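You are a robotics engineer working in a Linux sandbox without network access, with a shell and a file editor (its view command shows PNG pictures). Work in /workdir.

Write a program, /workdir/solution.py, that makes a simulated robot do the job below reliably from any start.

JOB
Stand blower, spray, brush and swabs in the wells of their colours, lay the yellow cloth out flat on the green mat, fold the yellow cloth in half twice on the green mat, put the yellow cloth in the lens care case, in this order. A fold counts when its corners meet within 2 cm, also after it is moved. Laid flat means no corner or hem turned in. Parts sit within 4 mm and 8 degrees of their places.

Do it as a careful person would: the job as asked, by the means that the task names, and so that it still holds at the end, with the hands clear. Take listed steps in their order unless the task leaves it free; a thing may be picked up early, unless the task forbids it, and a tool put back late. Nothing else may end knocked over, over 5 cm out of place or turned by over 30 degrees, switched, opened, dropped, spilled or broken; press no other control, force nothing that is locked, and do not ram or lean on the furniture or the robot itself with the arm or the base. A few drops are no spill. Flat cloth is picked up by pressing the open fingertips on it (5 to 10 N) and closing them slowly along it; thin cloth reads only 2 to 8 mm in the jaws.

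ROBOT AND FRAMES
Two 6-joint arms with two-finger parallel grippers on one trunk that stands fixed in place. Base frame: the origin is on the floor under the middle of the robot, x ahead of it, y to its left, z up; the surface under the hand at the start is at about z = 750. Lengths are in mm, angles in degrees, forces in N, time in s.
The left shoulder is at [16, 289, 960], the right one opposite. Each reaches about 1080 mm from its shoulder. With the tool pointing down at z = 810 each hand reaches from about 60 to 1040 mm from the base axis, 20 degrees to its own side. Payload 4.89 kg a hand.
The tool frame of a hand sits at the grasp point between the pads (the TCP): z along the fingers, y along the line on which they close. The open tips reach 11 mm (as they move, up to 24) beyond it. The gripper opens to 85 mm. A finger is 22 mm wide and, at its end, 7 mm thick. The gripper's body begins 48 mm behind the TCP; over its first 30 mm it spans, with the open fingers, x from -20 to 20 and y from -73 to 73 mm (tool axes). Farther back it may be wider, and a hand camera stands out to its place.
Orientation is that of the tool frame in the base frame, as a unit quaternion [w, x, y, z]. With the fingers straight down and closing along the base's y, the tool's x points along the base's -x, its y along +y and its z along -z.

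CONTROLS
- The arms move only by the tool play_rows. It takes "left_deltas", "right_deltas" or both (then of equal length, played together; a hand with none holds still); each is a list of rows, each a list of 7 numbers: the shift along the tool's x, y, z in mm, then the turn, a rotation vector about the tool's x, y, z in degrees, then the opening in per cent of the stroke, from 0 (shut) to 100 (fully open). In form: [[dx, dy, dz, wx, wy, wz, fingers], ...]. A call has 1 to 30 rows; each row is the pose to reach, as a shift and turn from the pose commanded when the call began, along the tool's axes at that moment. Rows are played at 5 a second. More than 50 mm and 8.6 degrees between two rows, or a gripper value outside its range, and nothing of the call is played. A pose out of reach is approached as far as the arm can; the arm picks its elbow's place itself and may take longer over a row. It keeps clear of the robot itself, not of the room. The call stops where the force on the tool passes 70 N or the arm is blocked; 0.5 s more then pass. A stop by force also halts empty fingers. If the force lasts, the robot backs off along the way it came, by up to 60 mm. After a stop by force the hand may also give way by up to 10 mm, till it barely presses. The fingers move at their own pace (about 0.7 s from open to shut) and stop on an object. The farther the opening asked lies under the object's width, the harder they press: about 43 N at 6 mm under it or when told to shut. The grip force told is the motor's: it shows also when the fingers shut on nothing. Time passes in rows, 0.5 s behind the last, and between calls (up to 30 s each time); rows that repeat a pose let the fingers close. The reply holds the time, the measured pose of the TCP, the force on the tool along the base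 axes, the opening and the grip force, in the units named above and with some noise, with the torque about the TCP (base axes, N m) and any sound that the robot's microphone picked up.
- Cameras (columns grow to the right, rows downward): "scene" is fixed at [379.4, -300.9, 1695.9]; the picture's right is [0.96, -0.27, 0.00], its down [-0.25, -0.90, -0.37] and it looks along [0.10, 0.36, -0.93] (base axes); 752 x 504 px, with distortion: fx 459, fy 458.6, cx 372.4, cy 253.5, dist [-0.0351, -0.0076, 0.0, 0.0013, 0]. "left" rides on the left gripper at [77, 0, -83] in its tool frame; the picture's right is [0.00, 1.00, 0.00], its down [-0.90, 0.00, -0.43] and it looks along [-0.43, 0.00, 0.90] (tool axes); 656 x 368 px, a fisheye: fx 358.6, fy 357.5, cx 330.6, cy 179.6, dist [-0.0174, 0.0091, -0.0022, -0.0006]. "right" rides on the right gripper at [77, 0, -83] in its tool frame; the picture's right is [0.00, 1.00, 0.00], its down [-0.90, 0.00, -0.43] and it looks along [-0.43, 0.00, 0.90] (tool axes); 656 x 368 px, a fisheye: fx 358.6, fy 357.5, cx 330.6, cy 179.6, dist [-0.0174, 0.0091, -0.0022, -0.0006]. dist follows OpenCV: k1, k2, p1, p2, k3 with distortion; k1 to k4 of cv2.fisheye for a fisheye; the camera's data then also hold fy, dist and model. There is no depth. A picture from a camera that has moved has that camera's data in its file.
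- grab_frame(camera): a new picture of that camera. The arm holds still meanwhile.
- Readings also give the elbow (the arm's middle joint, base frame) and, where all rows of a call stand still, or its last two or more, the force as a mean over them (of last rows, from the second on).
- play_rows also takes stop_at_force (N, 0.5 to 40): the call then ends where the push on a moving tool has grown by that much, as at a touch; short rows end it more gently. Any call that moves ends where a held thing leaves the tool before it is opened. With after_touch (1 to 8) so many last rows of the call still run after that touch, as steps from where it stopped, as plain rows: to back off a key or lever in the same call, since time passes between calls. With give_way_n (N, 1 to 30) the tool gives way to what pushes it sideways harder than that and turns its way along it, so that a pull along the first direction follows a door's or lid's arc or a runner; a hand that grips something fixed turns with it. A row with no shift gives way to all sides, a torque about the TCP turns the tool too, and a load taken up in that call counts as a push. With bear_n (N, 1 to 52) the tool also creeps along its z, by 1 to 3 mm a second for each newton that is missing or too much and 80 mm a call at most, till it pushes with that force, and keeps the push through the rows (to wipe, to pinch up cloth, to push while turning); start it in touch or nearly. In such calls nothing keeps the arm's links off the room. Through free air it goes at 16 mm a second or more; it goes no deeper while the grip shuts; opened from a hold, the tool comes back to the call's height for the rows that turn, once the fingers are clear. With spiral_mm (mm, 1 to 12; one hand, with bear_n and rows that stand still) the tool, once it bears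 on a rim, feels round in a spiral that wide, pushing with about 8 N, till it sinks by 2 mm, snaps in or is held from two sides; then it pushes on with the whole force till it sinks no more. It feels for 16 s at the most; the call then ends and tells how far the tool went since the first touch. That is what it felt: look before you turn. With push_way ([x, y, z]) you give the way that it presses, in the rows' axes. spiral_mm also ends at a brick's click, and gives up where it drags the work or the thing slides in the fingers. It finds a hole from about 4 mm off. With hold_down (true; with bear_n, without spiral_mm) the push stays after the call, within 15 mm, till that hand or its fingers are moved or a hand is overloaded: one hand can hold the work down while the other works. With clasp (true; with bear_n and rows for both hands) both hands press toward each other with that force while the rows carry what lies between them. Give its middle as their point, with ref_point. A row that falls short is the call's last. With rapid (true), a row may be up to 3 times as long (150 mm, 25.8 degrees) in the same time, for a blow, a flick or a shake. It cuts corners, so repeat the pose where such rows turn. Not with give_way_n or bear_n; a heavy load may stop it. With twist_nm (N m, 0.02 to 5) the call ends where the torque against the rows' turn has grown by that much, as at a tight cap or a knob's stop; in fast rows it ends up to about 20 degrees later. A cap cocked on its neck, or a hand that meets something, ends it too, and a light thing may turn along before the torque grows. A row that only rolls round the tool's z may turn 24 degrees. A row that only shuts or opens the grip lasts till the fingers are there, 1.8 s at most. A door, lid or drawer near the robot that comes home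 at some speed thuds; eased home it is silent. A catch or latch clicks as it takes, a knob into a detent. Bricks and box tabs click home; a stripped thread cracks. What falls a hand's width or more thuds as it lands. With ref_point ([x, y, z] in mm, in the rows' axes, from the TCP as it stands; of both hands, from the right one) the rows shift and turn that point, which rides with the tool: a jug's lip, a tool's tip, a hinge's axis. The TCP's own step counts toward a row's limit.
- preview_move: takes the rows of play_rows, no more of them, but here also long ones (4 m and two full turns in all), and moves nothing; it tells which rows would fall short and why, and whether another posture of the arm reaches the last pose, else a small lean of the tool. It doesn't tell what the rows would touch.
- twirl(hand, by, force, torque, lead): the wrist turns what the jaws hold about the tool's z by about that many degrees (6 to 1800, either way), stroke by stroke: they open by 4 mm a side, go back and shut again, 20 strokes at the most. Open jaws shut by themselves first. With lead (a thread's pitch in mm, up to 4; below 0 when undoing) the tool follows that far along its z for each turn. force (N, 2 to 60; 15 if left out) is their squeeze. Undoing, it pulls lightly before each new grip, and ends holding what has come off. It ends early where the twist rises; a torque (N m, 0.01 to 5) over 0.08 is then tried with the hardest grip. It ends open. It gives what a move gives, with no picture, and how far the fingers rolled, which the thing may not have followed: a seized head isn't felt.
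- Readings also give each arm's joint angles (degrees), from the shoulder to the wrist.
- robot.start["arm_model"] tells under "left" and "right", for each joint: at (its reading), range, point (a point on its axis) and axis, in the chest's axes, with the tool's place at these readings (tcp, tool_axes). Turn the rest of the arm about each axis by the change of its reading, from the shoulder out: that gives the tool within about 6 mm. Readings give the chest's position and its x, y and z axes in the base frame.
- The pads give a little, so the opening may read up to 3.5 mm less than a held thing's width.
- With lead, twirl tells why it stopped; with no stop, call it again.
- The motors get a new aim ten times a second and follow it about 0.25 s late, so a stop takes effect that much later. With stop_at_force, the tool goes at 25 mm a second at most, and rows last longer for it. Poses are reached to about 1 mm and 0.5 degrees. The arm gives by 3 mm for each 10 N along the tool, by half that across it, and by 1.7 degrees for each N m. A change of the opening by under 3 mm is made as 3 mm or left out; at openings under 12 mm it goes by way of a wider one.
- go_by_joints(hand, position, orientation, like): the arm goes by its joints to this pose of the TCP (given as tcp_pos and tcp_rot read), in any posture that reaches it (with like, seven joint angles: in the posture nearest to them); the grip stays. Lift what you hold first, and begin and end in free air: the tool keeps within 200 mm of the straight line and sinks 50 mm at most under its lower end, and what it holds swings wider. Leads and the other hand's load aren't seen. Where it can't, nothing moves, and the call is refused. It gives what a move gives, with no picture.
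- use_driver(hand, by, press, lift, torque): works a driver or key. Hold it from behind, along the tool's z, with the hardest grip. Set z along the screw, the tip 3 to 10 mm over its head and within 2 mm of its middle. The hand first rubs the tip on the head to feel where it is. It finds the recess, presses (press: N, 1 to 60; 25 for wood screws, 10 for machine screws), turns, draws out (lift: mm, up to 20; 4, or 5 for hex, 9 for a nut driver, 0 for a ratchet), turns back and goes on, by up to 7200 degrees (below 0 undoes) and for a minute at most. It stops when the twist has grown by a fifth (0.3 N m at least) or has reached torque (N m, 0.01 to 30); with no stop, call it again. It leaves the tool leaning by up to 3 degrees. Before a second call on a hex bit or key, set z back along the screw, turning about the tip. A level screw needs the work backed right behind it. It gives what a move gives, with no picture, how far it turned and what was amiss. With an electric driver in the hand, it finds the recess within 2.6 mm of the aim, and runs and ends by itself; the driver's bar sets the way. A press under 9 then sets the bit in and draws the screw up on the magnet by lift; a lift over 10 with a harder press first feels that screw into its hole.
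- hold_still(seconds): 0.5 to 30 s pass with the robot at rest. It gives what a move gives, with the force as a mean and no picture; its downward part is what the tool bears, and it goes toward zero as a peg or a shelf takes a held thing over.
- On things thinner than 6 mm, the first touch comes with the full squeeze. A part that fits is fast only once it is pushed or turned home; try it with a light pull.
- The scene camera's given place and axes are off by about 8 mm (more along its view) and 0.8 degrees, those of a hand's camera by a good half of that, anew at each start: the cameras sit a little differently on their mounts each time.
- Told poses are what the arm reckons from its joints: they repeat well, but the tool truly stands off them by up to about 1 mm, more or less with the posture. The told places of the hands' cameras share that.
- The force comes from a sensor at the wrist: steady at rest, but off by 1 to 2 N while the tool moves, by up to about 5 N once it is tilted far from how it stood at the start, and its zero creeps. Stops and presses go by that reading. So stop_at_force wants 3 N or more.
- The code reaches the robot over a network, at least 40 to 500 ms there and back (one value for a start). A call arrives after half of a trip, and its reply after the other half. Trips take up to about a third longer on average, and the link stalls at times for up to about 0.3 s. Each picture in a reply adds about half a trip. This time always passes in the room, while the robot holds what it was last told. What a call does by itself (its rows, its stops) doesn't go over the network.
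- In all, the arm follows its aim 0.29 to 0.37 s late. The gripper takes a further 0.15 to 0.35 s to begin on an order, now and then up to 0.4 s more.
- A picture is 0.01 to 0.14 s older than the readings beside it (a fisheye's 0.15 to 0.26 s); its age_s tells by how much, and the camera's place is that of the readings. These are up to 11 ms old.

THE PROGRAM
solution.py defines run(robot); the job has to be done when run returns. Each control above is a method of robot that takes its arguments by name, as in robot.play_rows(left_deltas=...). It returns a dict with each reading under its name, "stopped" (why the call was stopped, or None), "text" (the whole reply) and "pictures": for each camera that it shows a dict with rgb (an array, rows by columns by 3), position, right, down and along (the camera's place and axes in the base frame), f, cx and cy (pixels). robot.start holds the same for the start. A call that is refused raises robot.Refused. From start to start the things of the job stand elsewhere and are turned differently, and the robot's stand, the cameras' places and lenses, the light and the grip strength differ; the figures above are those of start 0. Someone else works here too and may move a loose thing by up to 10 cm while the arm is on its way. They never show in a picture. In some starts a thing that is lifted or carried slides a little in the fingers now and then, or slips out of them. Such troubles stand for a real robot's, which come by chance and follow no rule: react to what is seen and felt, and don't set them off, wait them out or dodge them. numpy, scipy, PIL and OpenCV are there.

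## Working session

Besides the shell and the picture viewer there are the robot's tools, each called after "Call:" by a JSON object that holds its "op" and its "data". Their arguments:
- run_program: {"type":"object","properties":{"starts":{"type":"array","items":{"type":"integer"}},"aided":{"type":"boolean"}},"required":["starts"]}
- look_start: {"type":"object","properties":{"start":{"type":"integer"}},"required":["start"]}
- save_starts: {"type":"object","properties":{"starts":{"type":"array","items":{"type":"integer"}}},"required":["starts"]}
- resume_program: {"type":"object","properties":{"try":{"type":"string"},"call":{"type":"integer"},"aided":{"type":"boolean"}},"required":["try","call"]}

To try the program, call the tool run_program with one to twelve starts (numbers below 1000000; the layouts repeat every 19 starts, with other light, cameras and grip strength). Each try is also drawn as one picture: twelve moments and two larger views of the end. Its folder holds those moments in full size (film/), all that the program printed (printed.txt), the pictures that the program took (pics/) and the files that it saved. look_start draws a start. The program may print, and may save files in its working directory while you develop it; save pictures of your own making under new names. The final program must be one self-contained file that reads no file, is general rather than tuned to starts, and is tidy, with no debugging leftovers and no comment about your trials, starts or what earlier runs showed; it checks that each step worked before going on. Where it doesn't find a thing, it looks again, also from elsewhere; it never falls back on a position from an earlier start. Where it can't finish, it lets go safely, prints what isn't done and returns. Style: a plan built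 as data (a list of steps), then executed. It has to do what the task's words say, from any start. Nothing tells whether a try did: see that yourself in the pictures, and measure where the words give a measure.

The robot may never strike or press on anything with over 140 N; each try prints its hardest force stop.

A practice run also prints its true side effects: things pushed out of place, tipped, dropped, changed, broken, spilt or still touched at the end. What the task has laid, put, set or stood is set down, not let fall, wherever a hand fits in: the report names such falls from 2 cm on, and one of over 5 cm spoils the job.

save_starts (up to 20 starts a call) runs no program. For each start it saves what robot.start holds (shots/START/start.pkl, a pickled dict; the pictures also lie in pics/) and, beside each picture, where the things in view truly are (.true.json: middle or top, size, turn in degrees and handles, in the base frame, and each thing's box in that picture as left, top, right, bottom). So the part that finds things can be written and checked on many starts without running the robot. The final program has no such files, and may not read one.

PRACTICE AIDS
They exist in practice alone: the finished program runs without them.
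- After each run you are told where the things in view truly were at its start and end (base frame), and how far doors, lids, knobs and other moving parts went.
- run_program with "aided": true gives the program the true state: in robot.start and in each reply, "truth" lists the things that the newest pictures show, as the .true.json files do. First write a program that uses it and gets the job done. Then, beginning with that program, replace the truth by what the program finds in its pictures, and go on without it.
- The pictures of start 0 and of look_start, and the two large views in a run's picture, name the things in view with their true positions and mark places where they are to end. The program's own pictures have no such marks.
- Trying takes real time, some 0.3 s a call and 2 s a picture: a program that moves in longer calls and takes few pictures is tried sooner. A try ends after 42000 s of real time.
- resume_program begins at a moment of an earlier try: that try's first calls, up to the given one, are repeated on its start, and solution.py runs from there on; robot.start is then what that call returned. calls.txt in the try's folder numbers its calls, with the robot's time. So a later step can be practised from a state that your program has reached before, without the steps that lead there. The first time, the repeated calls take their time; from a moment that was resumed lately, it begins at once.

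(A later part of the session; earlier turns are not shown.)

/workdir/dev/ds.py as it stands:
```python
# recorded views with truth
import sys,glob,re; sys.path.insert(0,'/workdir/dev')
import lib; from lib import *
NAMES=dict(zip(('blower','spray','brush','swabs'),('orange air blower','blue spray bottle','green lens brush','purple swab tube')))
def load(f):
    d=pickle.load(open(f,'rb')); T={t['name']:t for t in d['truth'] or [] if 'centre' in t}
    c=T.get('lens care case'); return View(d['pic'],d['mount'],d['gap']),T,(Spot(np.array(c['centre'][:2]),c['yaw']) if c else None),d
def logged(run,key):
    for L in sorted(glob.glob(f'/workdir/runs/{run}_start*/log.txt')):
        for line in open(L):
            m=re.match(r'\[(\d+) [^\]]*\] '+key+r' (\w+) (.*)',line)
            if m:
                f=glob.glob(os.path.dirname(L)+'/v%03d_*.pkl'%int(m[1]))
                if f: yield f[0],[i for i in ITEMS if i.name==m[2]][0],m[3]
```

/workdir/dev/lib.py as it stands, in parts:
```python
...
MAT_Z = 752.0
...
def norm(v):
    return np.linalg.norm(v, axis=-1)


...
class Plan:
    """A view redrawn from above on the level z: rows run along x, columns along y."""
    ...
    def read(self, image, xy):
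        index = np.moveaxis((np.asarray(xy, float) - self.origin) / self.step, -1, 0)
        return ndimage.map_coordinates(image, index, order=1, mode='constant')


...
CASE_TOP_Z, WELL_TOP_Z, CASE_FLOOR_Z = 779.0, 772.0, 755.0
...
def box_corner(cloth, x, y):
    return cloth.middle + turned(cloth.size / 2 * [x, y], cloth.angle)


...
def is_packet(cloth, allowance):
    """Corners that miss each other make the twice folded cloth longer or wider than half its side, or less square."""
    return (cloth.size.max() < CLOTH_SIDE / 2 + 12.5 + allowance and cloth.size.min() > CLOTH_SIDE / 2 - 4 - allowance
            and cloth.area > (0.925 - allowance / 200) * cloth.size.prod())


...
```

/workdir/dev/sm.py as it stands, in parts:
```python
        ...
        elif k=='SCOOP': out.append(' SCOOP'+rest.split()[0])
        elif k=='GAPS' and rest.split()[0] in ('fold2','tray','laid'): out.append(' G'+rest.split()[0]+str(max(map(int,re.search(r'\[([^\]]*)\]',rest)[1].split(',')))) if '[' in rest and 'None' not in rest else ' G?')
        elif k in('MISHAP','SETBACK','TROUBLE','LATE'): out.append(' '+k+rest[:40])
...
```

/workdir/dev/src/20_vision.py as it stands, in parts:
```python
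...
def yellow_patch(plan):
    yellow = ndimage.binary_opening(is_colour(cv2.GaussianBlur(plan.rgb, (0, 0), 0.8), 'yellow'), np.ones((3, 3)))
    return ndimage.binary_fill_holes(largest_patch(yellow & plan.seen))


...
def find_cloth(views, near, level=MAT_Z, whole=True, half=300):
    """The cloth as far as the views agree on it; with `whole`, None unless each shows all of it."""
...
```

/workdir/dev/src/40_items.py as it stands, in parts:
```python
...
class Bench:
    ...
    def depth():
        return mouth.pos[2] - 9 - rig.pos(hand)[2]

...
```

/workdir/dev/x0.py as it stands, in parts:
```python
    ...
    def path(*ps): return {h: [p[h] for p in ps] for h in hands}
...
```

View /tmp/m.jpg

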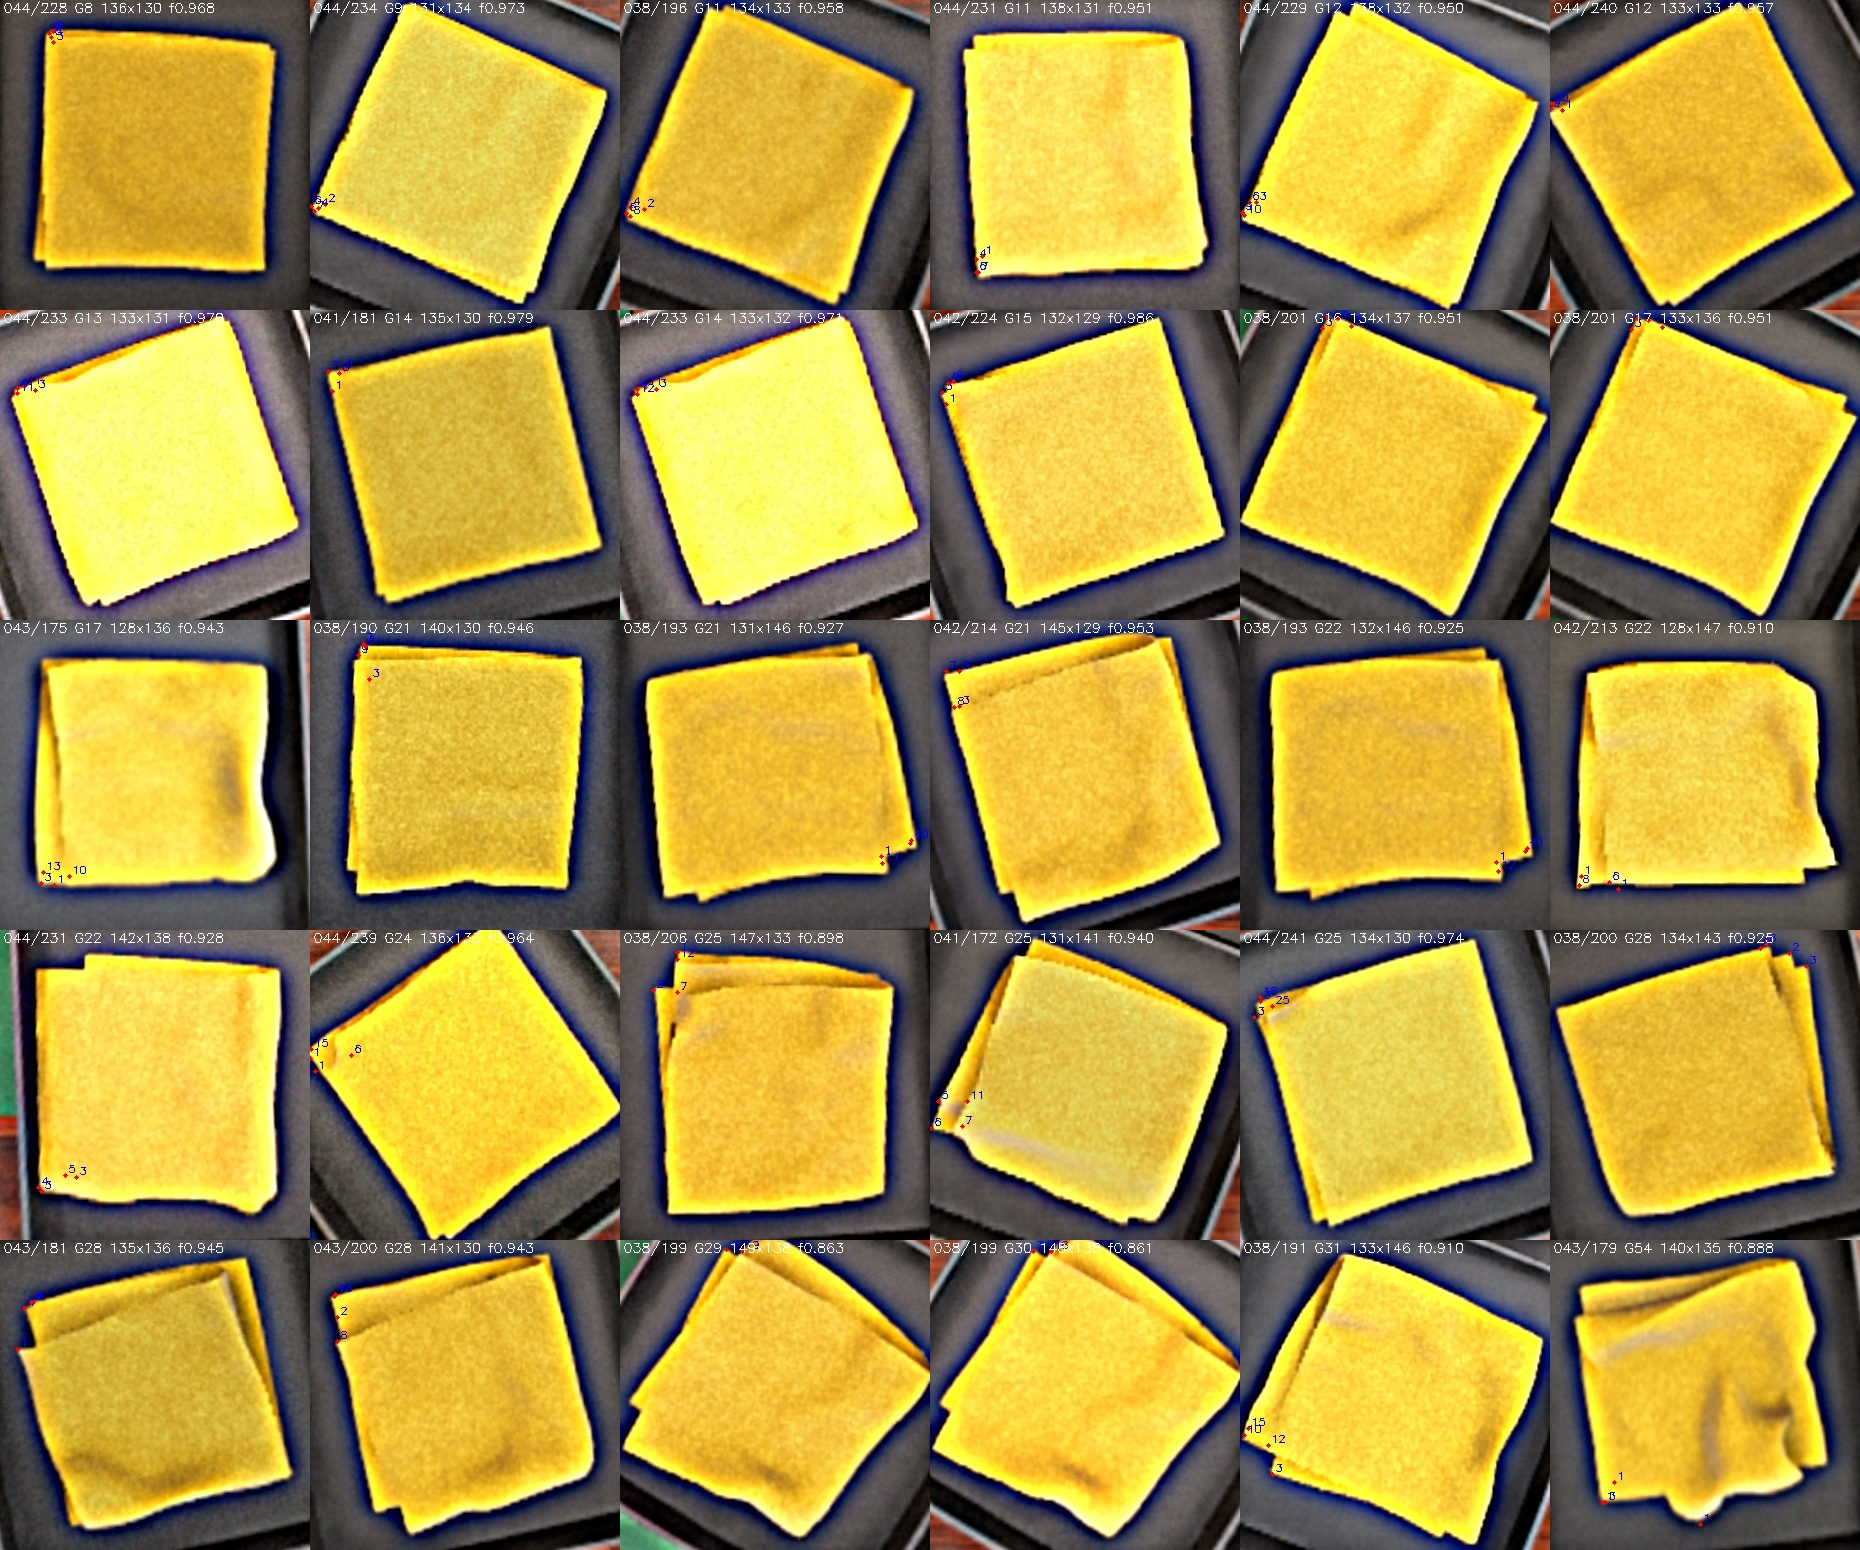

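```bash
cd /workdir; cat > /tmp/pk3.py <<'E'
import sys; sys.path.insert(0,'/workdir/dev')
from ds import *
rows=pickle.load(open('/tmp/pk.pkl','rb'))
def marks(v,corner,lev,inset=7,rad=42):
    p=Plan(v,corner,70,lev+7,1.0); m=yellow_patch(p); depth=ndimage.distance_transform_edt(m)
    rgb=p.rgb.astype(np.float32); w=(depth>3).astype(np.float32)
    out=[]
    for ch in (np.log(rgb.sum(-1)+10), rgb[...,2]/(rgb[...,0]+rgb[...,1]+1)*2):
        f=lambda s: cv2.GaussianBlur(ch*w,(0,0),s)/np.maximum(cv2.GaussianBlur(w,(0,0),s),1e-3)
        d=(f(1.2)-f(5))[(depth>inset)&(norm(p.xy-corner)<rad)]
        out.append(np.abs(d).max() if len(d) else 9)
    return out
for kind in ('fold2','tray'):
  seen=set()
  for r in sorted([r for r in rows if r[1]==kind and r[2]<60 and r[3]],key=lambda r:r[2]):
    if (r[0],r[2]) in seen: continue
    seen.add((r[0],r[2]))
    v,T,c,d=load(r[3][-1]); t=[x for x in d['truth'] if x['name']=='yellow cloth'][0]; oc=np.array(t['own_corners'],float)
    lev=CASE_FLOOR_Z if kind=='tray' else MAT_Z
    vs=[load(f)[0] for f in r[3]]
    cl=find_cloth(vs,np.array(t['middle'][:2] if 'middle' in t else t['centre'][:2] if 'centre' in t else t['top'][:2]),lev)
    if cl is None: continue
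    corner=min([box_corner(cl,x,y) for x in (-1,1) for y in (-1,1)],key=lambda c:norm(c-oc[:,:2].mean(0)))
    g2=max(norm(a[:2]-b[:2]) for a,b in itertools.combinations(oc,2))
    print(kind,r[0][:3],r[0][-3:],'G',r[2],int(g2),'z',int(oc[:,2].max()-lev),cl.size.round(),'ok' if is_packet(cl,3*(kind=='tray')) else '--',[(np.array(marks(v,corner,lev))*100).round(1).tolist() for v in vs],[(np.array(marks(v,corner,lev,10))*100).round(1).tolist() for v in vs])
E
python3 /tmp/pk3.py
```

```text
fold2 043 181 G 13 9 z 10 [133. 130.] ok [[4.0, 3.0], [5.0, 3.200000047683716]] [[2.200000047683716, 2.4000000953674316], [4.0, 2.9000000953674316]]
fold2 043 175 G 14 14 z 10 [133. 127.] ok [[1.600000023841858, 1.5], [2.299999952316284, 2.200000047683716]] [[1.600000023841858, 1.2999999523162842], [2.299999952316284, 1.899999976158142]]
fold2 043 179 G 14 14 z 5 [132. 127.] ok [[2.0, 2.4000000953674316], [5.300000190734863, 1.600000023841858]] [[2.0, 1.7999999523162842], [2.799999952316284, 1.2000000476837158]]
fold2 044 228 G 14 13 z 7 [133. 127.] ok [[3.0999999046325684, 1.5], [3.5999999046325684, 2.4000000953674316]] [[2.700000047683716, 1.5], [2.4000000953674316, 2.0]]
fold2 044 233 G 14 11 z 9 [133. 129.] ok [[22.299999237060547, 10.0], [12.800000190734863, 10.899999618530273]] [[21.299999237060547, 7.900000095367432], [6.699999809265137, 6.0]]
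fold2 044 234 G 14 13 z 6 [131. 130.] ok [[2.9000000953674316, 2.0], [2.5999999046325684, 2.9000000953674316]] [[1.7000000476837158, 1.100000023841858], [1.7999999523162842, 2.0999999046325684]]
fold2 044 237 G 14 14 z 7 [130. 137.] -- [[6.400000095367432, 2.4000000953674316], [10.0, 2.9000000953674316]] [[4.300000190734863, 1.399999976158142], [7.300000190734863, 2.299999952316284]]
fold2 044 240 G 14 12 z 8 [132. 126.] ok [[5.900000095367432, 2.299999952316284], [6.400000095367432, 3.299999952316284]] [[3.9000000953674316, 2.0999999046325684], [4.0, 2.299999952316284]]
fold2 044 245 G 14 13 z 13 [134. 127.] ok [[2.5, 1.7999999523162842], [6.800000190734863, 4.5]] [[2.0, 1.7999999523162842], [6.300000190734863, 4.199999809265137]]
fold2 041 173 G 15 13 z 9 [131. 127.] ok [[6.400000095367432, 2.799999952316284], [5.199999809265137, 2.700000047683716]] [[4.400000095367432, 2.299999952316284], [4.400000095367432, 2.200000047683716]]
fold2 041 181 G 15 13 z 7 [133. 130.] ok [[3.5, 1.899999976158142], [4.300000190734863, 2.0]] [[3.0, 1.899999976158142], [3.4000000953674316, 1.399999976158142]]
fold2 041 184 G 15 14 z 5 [132. 131.] ok [[2.9000000953674316, 2.9000000953674316], [4.099999904632568, 4.5]] [[2.0, 2.5999999046325684], [4.099999904632568, 4.5]]
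fold2 043 202 G 15 14 z 11 [133. 131.] ok [[5.300000190734863, 6.0], [5.900000095367432, 2.200000047683716]] [[5.0, 6.0], [5.400000095367432, 1.899999976158142]]
fold2 044 229 G 15 14 z 7 [132. 129.] ok [[3.5, 1.5], [5.699999809265137, 2.0]] [[2.9000000953674316, 1.2000000476837158], [5.0, 2.0]]
fold2 038 195 G 16 8 z 17 [134. 125.] ok [[2.799999952316284, 1.7000000476837158], [4.400000095367432, 3.700000047683716]] [[2.5, 1.399999976158142], [2.5, 1.7000000476837158]]
fold2 036 178 G 17 15 z 9 [131. 126.] ok [[1.899999976158142, 2.0999999046325684], [5.300000190734863, 2.799999952316284]] [[1.2999999523162842, 1.2999999523162842], [3.299999952316284, 2.0]]
fold2 038 196 G 17 16 z 5 [129. 130.] ok [[1.600000023841858, 1.7999999523162842], [2.200000047683716, 2.299999952316284]] [[1.600000023841858, 1.2999999523162842], [1.399999976158142, 1.600000023841858]]
fold2 038 200 G 17 17 z 8 [133. 126.] ok [[2.799999952316284, 1.600000023841858], [2.5, 2.5]] [[1.7999999523162842, 1.399999976158142], [2.299999952316284, 2.0999999046325684]]
fold2 044 231 G 17 16 z 5 [132. 128.] ok [[1.7000000476837158, 1.100000023841858], [3.200000047683716, 3.0999999046325684]] [[1.7000000476837158, 1.0], [2.5999999046325684, 2.0999999046325684]]
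fold2 042 209 G 18 18 z 8 [136. 128.] -- [[7.900000095367432, 6.400000095367432], [9.199999809265137, 4.800000190734863]] [[7.0, 4.599999904632568], [7.800000190734863, 4.599999904632568]]
fold2 043 200 G 18 15 z 10 [134. 131.] ok [[3.5999999046325684, 4.599999904632568], [6.099999904632568, 2.799999952316284]] [[3.5, 4.599999904632568], [5.699999809265137, 2.299999952316284]]
fold2 044 239 G 18 17 z 11 [133. 128.] ok [[5.400000095367432, 5.199999809265137], [12.0, 2.799999952316284]] [[4.900000095367432, 5.199999809265137], [12.0, 2.4000000953674316]]
fold2 044 245 G 21 14 z 16 [134. 129.] ok [[3.0999999046325684, 2.0], [8.899999618530273, 4.300000190734863]] [[3.0999999046325684, 1.399999976158142], [6.400000095367432, 4.199999809265137]]
fold2 038 201 G 22 19 z 18 [136. 126.] -- [[6.099999904632568, 6.599999904632568], [10.399999618530273, 8.5]] [[5.5, 6.599999904632568], [9.899999618530273, 8.5]]
fold2 042 224 G 22 21 z 6 [132. 131.] ok [[7.400000095367432, 4.400000095367432], [18.0, 5.599999904632568]] [[4.5, 4.300000190734863], [15.100000381469727, 5.400000095367432]]
fold2 042 223 G 23 22 z 9 [140. 126.] -- [[5.5, 2.5999999046325684], [5.199999809265137, 2.299999952316284]] [[5.0, 1.899999976158142], [5.199999809265137, 1.600000023841858]]
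fold2 044 241 G 23 15 z 22 [132. 128.] ok [[8.0, 6.400000095367432], [10.5, 10.600000381469727]] [[3.299999952316284, 5.900000095367432], [8.199999809265137, 10.600000381469727]]
fold2 042 214 G 24 23 z 8 [137. 135.] -- [[3.5, 1.899999976158142], [4.199999809265137, 1.7999999523162842]] [[3.5, 1.0], [4.199999809265137, 1.5]]
fold2 044 238 G 25 24 z 9 [137. 142.] -- [[9.5, 3.5], [7.599999904632568, 3.799999952316284]] [[6.099999904632568, 2.299999952316284], [4.699999809265137, 2.5]]
fold2 038 193 G 26 24 z 18 [143. 125.] -- [[8.399999618530273, 2.799999952316284], [10.899999618530273, 5.099999904632568]] [[8.399999618530273, 2.799999952316284], [10.899999618530273, 4.5]]
fold2 042 213 G 26 26 z 6 [145. 125.] -- [[8.5, 3.700000047683716], [7.400000095367432, 4.300000190734863]] [[8.5, 3.700000047683716], [7.400000095367432, 4.300000190734863]]
fold2 043 195 G 26 25 z 11 [136. 126.] -- [[8.600000381469727, 13.199999809265137], [4.800000190734863, 5.699999809265137]] [[8.600000381469727, 13.199999809265137], [4.5, 5.699999809265137]]
fold2 038 191 G 30 28 z 12 [140. 128.] -- [[4.599999904632568, 1.899999976158142], [16.200000762939453, 7.099999904632568]] [[4.099999904632568, 1.7000000476837158], [9.600000381469727, 4.099999904632568]]
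fold2 041 172 G 30 30 z 5 [135. 121.] ok [[12.199999809265137, 7.300000190734863], [7.5, 4.300000190734863]] [[8.800000190734863, 7.300000190734863], [7.300000190734863, 4.099999904632568]]
fold2 042 217 G 30 29 z 7 [142. 125.] -- [[5.199999809265137, 2.9000000953674316], [9.399999618530273, 3.0999999046325684]] [[5.199999809265137, 2.5], [7.5, 1.899999976158142]]
fold2 042 221 G 31 30 z 8 [146. 124.] -- [[10.0, 4.099999904632568], [10.899999618530273, 5.0]] [[10.0, 4.099999904632568], [10.899999618530273, 5.0]]
fold2 038 199 G 34 30 z 16 [143. 127.] -- [[7.5, 3.799999952316284], [11.5, 5.0]] [[7.0, 2.799999952316284], [7.699999809265137, 4.5]]
fold2 038 206 G 37 36 z 8 [143. 126.] -- [[5.5, 5.900000095367432], [5.5, 3.700000047683716]] [[3.5999999046325684, 2.799999952316284], [4.0, 3.700000047683716]]
fold2 038 190 G 39 39 z 6 [143. 125.] -- [[7.300000190734863, 2.799999952316284], [7.300000190734863, 2.4000000953674316]] [[7.300000190734863, 2.799999952316284], [7.300000190734863, 2.4000000953674316]]
fold2 044 238 G 41 40 z 10 [139. 128.] -- [[2.5, 4.300000190734863], [4.300000190734863, 1.899999976158142]] [[2.5, 4.300000190734863], [3.5, 1.399999976158142]]
fold2 044 244 G 42 41 z 13 [132. 122.] ok [[2.0, 1.7999999523162842], [5.5, 4.300000190734863]] [[2.0, 1.600000023841858], [5.5, 3.5999999046325684]]
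tray 044 228 G 8 6 z 9 [136. 130.] ok [[3.799999952316284, 1.2000000476837158]] [[3.299999952316284, 1.0]]
tray 044 234 G 9 8 z 7 [131. 134.] ok [[2.0999999046325684, 2.799999952316284]] [[1.7999999523162842, 1.399999976158142]]
tray 038 196 G 11 10 z 8 [134. 133.] ok [[2.700000047683716, 1.7000000476837158]] [[2.700000047683716, 1.600000023841858]]
tray 044 231 G 11 9 z 7 [138. 131.] ok [[1.7000000476837158, 2.0999999046325684]] [[1.600000023841858, 1.7000000476837158]]
tray 044 229 G 12 9 z 10 [138. 132.] ok [[1.7999999523162842, 1.7999999523162842]] [[1.600000023841858, 1.5]]
tray 044 240 G 12 7 z 10 [133. 133.] ok [[5.900000095367432, 1.5]] [[3.5999999046325684, 1.399999976158142]]
tray 044 233 G 13 10 z 11 [133. 131.] ok [[7.300000190734863, 6.0]] [[4.800000190734863, 4.699999809265137]]
tray 037 178 G 14 7 z 15 [131. 134.] ok [[1.2999999523162842, 1.600000023841858]] [[1.2000000476837158, 1.600000023841858]]
tray 041 181 G 14 13 z 8 [135. 130.] ok [[2.700000047683716, 2.0999999046325684]] [[2.700000047683716, 1.600000023841858]]
tray 044 233 G 14 10 z 12 [133. 132.] ok [[6.699999809265137, 5.900000095367432]] [[4.800000190734863, 5.199999809265137]]
tray 042 224 G 15 13 z 8 [132. 129.] ok [[4.5, 2.299999952316284]] [[2.5, 1.7000000476837158]]
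tray 036 178 G 16 14 z 6 [131. 125.] ok [[2.0, 1.5], [2.0999999046325684, 2.4000000953674316]] [[1.2000000476837158, 1.2999999523162842], [1.7999999523162842, 2.299999952316284]]
tray 038 201 G 16 16 z 8 [134. 137.] ok [[10.5, 4.599999904632568]] [[7.099999904632568, 2.700000047683716]]
tray 038 201 G 17 17 z 7 [133. 136.] ok [[8.800000190734863, 4.199999809265137]] [[6.599999904632568, 2.700000047683716]]
tray 043 175 G 17 15 z 13 [128. 136.] ok [[6.199999809265137, 3.700000047683716]] [[6.199999809265137, 3.700000047683716]]
tray 038 190 G 21 20 z 9 [140. 130.] -- [[7.599999904632568, 3.4000000953674316]] [[5.5, 2.4000000953674316]]
tray 038 193 G 21 20 z 11 [131. 146.] -- [[3.9000000953674316, 2.5999999046325684]] [[3.9000000953674316, 2.0999999046325684]]
tray 042 214 G 21 20 z 8 [145. 129.] -- [[5.099999904632568, 2.200000047683716]] [[5.099999904632568, 2.200000047683716]]
tray 038 193 G 22 20 z 12 [132. 146.] -- [[2.799999952316284, 2.700000047683716]] [[2.799999952316284, 2.200000047683716]]
tray 042 213 G 22 21 z 8 [128. 147.] -- [[6.900000095367432, 4.800000190734863]] [[6.900000095367432, 4.800000190734863]]
tray 044 231 G 22 21 z 5 [142. 138.] -- [[6.0, 4.199999809265137]] [[3.0999999046325684, 2.299999952316284]]
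tray 044 239 G 24 23 z 15 [136. 133.] ok [[5.699999809265137, 4.400000095367432]] [[5.099999904632568, 3.0999999046325684]]
tray 038 206 G 25 24 z 12 [147. 133.] -- [[20.600000381469727, 7.099999904632568]] [[15.300000190734863, 7.099999904632568]]
tray 041 172 G 25 25 z 11 [131. 141.] -- [[8.399999618530273, 9.300000190734863]] [[8.399999618530273, 7.900000095367432]]
tray 044 241 G 25 11 z 25 [134. 130.] ok [[8.399999618530273, 11.199999809265137]] [[4.699999809265137, 10.199999809265137]]
tray 038 200 G 28 26 z 9 [134. 143.] -- [[15.199999809265137, 4.0]] [[15.199999809265137, 4.0]]
tray 043 181 G 28 27 z 4 [135. 136.] ok [[6.699999809265137, 3.200000047683716]] [[6.699999809265137, 2.700000047683716]]
tray 043 200 G 28 26 z 18 [141. 130.] -- [[9.199999809265137, 3.5999999046325684]] [[8.0, 2.5999999046325684]]
tray 038 199 G 29 26 z 19 [149. 138.] -- [[12.199999809265137, 5.199999809265137]] [[9.800000190734863, 4.0]]
tray 038 199 G 30 27 z 18 [148. 138.] -- [[14.199999809265137, 6.199999809265137]] [[8.5, 3.799999952316284]]
tray 038 191 G 31 28 z 15 [133. 146.] -- [[5.199999809265137, 2.700000047683716]] [[5.0, 2.4000000953674316]]
tray 043 179 G 54 54 z 3 [140. 135.] -- [[1.899999976158142, 1.899999976158142]] [[1.399999976158142, 1.2999999523162842]]
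```

```bash
cd /workdir; cat > /tmp/peer2.py <<'E'
import sys; sys.path.insert(0,'/workdir/dev')
from ds import *
def marks(v,corner,lev,rad=45):
    p=Plan(v,corner,60,lev+6,0.6); m=yellow_patch(p); depth=ndimage.distance_transform_edt(m|~p.seen)*.6
    rgb=p.rgb.astype(np.float32); w=((depth>1.5)&m).astype(np.float32)
    ch=np.log(rgb.sum(-1)+10)
    f=lambda s: cv2.GaussianBlur(ch*w,(0,0),s/.6)/np.maximum(cv2.GaussianBlur(w,(0,0),s/.6),1e-3)
    d=(f(3)-f(0.8))*(ndimage.binary_erosion(p.seen,iterations=6)&m&(norm(p.xy-corner)<rad))
    return [int(depth[d>t].max(initial=0)) for t in (.03,.05,.08,.12)],p,d
tiles=[];res={}
for lg in sorted(glob.glob('/workdir/runs/0[34]*/log.txt')):
    for l in open(lg):
        m=re.match(r'\[(\d+) .*PEER',l)
        if m:
            v,T,c,d=load(lg[:-7]+'v%03d_right.pkl'%int(m[1])); t=[x for x in d['truth'] if x['name']=='yellow cloth'][0]; oc=np.array(t['own_corners'],float)
            g=max(norm(a-b) for a,b in itertools.combinations(oc,2))
            if g>60: continue
            r,p,dd=marks(v,oc[:,:2].min(0),MAT_Z); res.setdefault((round(g),lg[14:26]),[]).append(r)
for k in sorted(res): print(k,res[k])
E
python3 /tmp/peer2.py; sed -n '/^class Plan/,/^def /p' dev/src/10_camera.py; cat dev/e31.py; ls dev/e*.py | tail -3; cat dev/e30.py 2>/dev/null | head -60
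```

```text
(15, '041_start173') [[11, 11, 11, 10], [25, 9, 9, 9]]
(15, '041_start181') [[10, 10, 10, 10], [11, 8, 8, 7]]
(15, '041_start184') [[7, 6, 6, 6], [16, 14, 13, 10]]
(16, '038_start195') [[12, 12, 12, 12], [8, 8, 8, 8]]
(17, '038_start196') [[6, 6, 6, 6], [7, 7, 7, 7]]
(17, '038_start200') [[10, 10, 10, 10], [17, 8, 7, 7]]
(22, '038_start201') [[16, 16, 16, 16], [33, 20, 20, 20]]
(26, '038_start193') [[24, 23, 23, 23], [24, 18, 18, 17]]
(30, '038_start191') [[18, 18, 18, 18], [15, 15, 15, 15]]
(30, '041_start172') [[19, 19, 19, 19], [15, 15, 14, 14]]
(34, '038_start199') [[25, 25, 24, 24], [22, 22, 22, 22]]
(37, '038_start206') [[16, 16, 16, 16], [21, 16, 16, 16]]
(39, '038_start190') [[22, 22, 22, 22], [16, 16, 16, 16]]
class Plan:
    """A view redrawn from above on the level z: rows run along x, columns along y."""

    def __init__(self, view, middle, half, z, step=1.0):
        self.view, self.z, self.step = view, z, step
        self.origin = np.asarray(middle, float)[:2] - half
        count = int(2 * half / step) + 1
        self.xy = self.origin + step * np.stack(np.mgrid[:count, :count], -1)
        uv = view.project(np.dstack([self.xy, np.full((count, count), z)])).astype(np.float32)
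        self.rgb = cv2.remap(view.rgb, uv[..., 0], uv[..., 1], cv2.INTER_LINEAR)
        self.seen = cv2.remap(view.clear * 255, uv[..., 0], uv[..., 1], cv2.INTER_LINEAR) > 250

    def place(self, pixels):
        return self.origin + self.step * np.asarray(pixels, float)[..., ::-1]

    def read(self, image, xy):
        index = np.moveaxis((np.asarray(xy, float) - self.origin) / self.step, -1, 0)
        return ndimage.map_coordinates(image, index, order=1, mode='constant')


def peak(scores):
def lenient(f):
    def g(b):
        try: f(b)
        except Trouble as e:
            note('TROUBLE', e, traceback.format_exc()[-500:]); print('trouble', e); clear_hands(b)
    return g
class Late(BaseException): pass
_play = Rig.play
def _timed(s, rows, options):
    if time.time() - T0 > 6300: raise Late
    return _play(s, rows, options)
Rig.play = _timed
def run(robot):
    global ITEM_TRIES, HEM_INSETS
    if START % 3 == 0: HEM_INSETS = (5.5, 3.5, 1.5, 3.5)
    b = Bench(Spy(robot)); ITEM_TRIES = 6
    plan = [s._replace(action=lenient(s.action)) if 1 <= k <= 6 else s for k, s in enumerate(PLAN)]
    try: print(len(execute(b, plan)), 'left'); b.park(*HANDS)
    except Late: note('LATE'); print('late')
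    except BaseException: note(traceback.format_exc()); print('exception')
dev/e7.py
dev/e8.py
dev/e9.py
def take_R2(rig, grips, hem, across, v):
    touch_down(rig, {'left': Pose(at(hem + across * 73, CLEAR_Z), heading(across) - 90, 60.0)}, 7)
    p, stroke = rig.aim['left'], v['stroke']
    rig.go('left', *[p._replace(pos=p.pos + at(across * stroke * k / 8, 0), gap=p.gap - stroke * k / 4) for k in (1, 2, 3, 4)], hold=2, bear_n=7)
    grip = grips['right']._replace(lean=across * v['lean'])
    rig.go('right', backed(standing(grip, grip.pos, MAT_Z), 55), hold=2)
    hem = hem_seen(rig.view('right'), hem, across); ct('rucked')
    touch_down(rig, {'right': grip._replace(pos=at(hem + across * (v['contact'] + 11 * unit(v['lean'])[0]), CLEAR_Z))}, 7); spy(rig, 'right'); ct('pressed')
    ok = shut_on_cloth(rig, ['right'], 7); spy(rig, 'right'); ct('right pinched')
    rig.go('left', rig.changed('left', 45), step=15)
    touch_down(rig, {'left': grips['left']}, 7); spy(rig, 'left')
    return shut_on_cloth(rig, ['left'], 7) and ok
A = lambda contact=6, lean=28, force=6, pin=0, start=-1: dict(start=start, contact=contact, lean=lean, force=force, pin=pin)
R2 = lambda stroke, contact: dict(take=take_R2, stroke=stroke, contact=contact, lean=28)
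S = lambda depth, rock=0, again=False: dict(depth=depth, rock=rock, again=again)
TABLE = {
 176: ([A(), A(pin=40), R2(20, 7)], [S(29), S(38), S(27, 25), S(22)]),
 181: ([A(pin=40), A(force=4), R2(20, 7)], [S(38), S(29), S(27, 25), S(45)]),
 183: ([R2(20, 7), A(pin=40), A()], [S(27, 25), S(29), S(38), S(22)]),
 195: ([A(force=4), A(pin=40, force=4), R2(22, 8)], [S(22, 0, True), S(38, 0, True), S(29), S(27, 25)]),
 200: ([A(pin=40, force=4), R2(22, 8), A()], [S(38, 0, True), S(27, 25, True), S(29), S(45)]),
 202: ([A(contact=8, lean=32), A(pin=40), R2(20, 7)], [S(29, 0, True), S(22, 0, True), S(38), S(27, 25)]),
 172: ([A(contact=8, pin=40), R2(20, 7), A()], [S(29), S(38), S(27, 25), S(22)]),
 175: ([A(), R2(20, 7), A(pin=40)], [S(45), S(29), S(27, 25), S(38)]),
 171: ([R2(22, 8), A(), A(pin=40)], [S(22), S(38), S(27, 25), S(29)]),
 179: ([A(start=1, contact=7), A(pin=40), R2(20, 7)], [S(38), S(29), S(27, 25), S(22)]),
 184: ([A(pin=40, lean=32), A(), R2(20, 7)], [S(27, 25), S(29), S(38), S(22)]),
 188: ([R2(18, 6), A(pin=40), A()], [S(29), S(38), S(27, 25), S(22)]),
}
class Late(BaseException): pass
_play = Rig.play
def _timed(s, rows, options):
    if time.time() - T0 > 3900: raise Late
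    return _play(s, rows, options)
Rig.play = _timed
def run(robot):
    global FLAT_ROUNDS
    b = Bench(Spy(robot)); V.update(tol2=35, fold2=TABLE[START][0], scoop=TABLE[START][1]); FLAT_ROUNDS = 8
    try:
        survey(b); make_room(b)
        for cycle in range(3):
            try:
                try: lay_flat(b)
                except Trouble as e:
                    note('NOT FLAT', e)
                    if not is_flat(see_cloth(b, b.cloth.middle), 14): continue
                save_state(b, f'flat{cycle}'); fold_once(b); save_state(b, f'strip{cycle}')
                fold_again(b); save_state(b, f'packet{cycle}')
                pack(b); note('PACKED'); save_state(b, f'tray{cycle}')
            except (Spoiled, Slipped, Blocked, Trouble, robot.Refused) as e:
                note('SETBACK', repr(e), traceback.format_exc()[-300:])
                if not isinstance(e, Spoiled): give_up_hold(b)
    except Late: note('LATE')
    except BaseException: note(traceback.format_exc()); print('exception')
```

```bash
cd /workdir; cat > /tmp/tk.py <<'E'
import sys; sys.path.insert(0,'/workdir/dev')
from ds import *
rows=[]
for lg in sorted(glob.glob('/workdir/runs/044*/log.txt')):
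    t=open(lg).read().split('\n')
    for i,l in enumerate(t):
        if '] TAKEN' in l:
            j=max(k for k in range(i) if '] ENDS' in t[k])
            vs=[int(x[1:].split()[0]) for x in t[j:i] if 'view right' in x]
            hem=np.array([float(x) for x in re.findall(r'\[([^\]]*)\]',t[j])[2].split()]); fold=np.array([float(x) for x in re.findall(r'\[([^\]]*)\]',t[j])[1].split()])
            H=[x for x in t[j:i] if '] HEM' in x][0].split('HEM')[1]
            rows.append(('True' in l,lg[:-7],vs,hem,fold,t[j].split()[-1],l.split('TAKEN')[1],H))
tiles=[]
for ok,d,vs,hem,fold,inset,txt,H in sorted(rows,key=lambda r:r[0]):
    print(d[-4:],inset,txt,round(norm(fold-hem)),H)
    if ok and len(tiles)>=12*4: continue
    for n in vs[-4:]:
        v=load(d+f'v{n:03d}_right.pkl')[0]
        im=cv2.resize(v.rgb[150:330,240:420],None,fx=1.35,fy=1.35,interpolation=cv2.INTER_CUBIC)
        cv2.putText(im,f'{d[-4:]}{n} {inset}{txt}',(3,12),0,.42,(255,255,255),1); tiles.append(im)
C=8
while len(tiles)%C: tiles.append(tiles[0]*0)
cv2.imwrite('/tmp/m.jpg',np.vstack([np.hstack(tiles[i:i+C]) for i in range(0,len(tiles),C)])[...,::-1])
E
python3 /tmp/tk.py
```

```text
229/ 3.5  False [2.7, 2.7] 123  [0.21 0.27 0.34 0.41 0.48 0.42 0.49]
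229/ 3.5  False [2.7, 2.4] 124  [2.23 2.37 2.36 2.36 2.21 2.21 2.2 ]
234/ 5.5  False [2.4, 2.8] 123  [-1.06 -0.99 -0.76 -0.57 -0.63 -0.56 -0.61]
237/ 5.5  False [3.0, 2.3] 125  [2.94 2.41 1.77 1.52 1.56 1.2  1.08]
238/ 3.5  False [2.0, 2.8] 124  [0.95 0.87 0.78 0.83 0.74 0.65 0.57]
241/ 3.5  False [2.0, 2.8] 123  [-0.05  0.29  0.35  0.54  0.75  0.81  0.9 ]
228/ 5.5  True [2.8, 3.7] 124  [0.6  0.8  0.87 0.98 0.93 1.01 0.79]
229/ 3.5  True [2.4, 3.2] 125  [-0.23 -0.    0.19  0.41  0.35  0.29 -0.06]
231/ 5.5  True [2.9, 4.0] 123  [-0.38 -0.59 -0.36 -0.29 -0.34 -0.39 -0.32]
233/ 3.5  True [2.8, 3.2] 123  [0.78 0.84 0.9  0.98 0.75 0.81 0.74]
234/ 3.5  True [2.8, 4.3] 120  [3.17 3.01 2.7  2.38 1.65 1.04 0.32]
237/ 5.5  True [1.9, 3.4] 125  [0.57 0.77 1.14 1.23 1.35 1.27 1.24]
237/ 5.5  True [1.9, 3.4] 121  [-0.16 -0.07  0.03  0.29  0.38  0.64  0.74]
238/ 3.5  True [2.0, 4.0] 123  [2.53 2.32 1.73 1.27 0.93 0.59 0.51]
238/ 3.5  True [2.8, 3.2] 123  [0.31 0.44 0.57 0.42 0.54 0.53 0.52]
239/ 3.5  True [2.3, 3.7] 126  [25.   25.    3.56  3.48  3.11  2.88  2.67]
240/ 5.5  True [2.5, 3.5] 126  [1.26 1.58 1.77 1.93 2.25 2.57 2.89]
241/ 3.5  True [2.8, 3.1] 124  [1.35 1.43 1.42 1.7  1.69 1.67 1.85]
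244/ 3.5  True [5.3, 3.4] 123  [-0.62 -0.58 -0.55 -0.4  -0.37 -0.41 -0.19]
245/ 3.5  True [3.6, 3.6] 126  [1.81 1.72 1.76 1.93 1.71 1.62 1.67]
245/ 3.5  True [2.7, 3.1] 126  [3.74 3.43 3.23 3.2  3.29 3.37 3.75]
```

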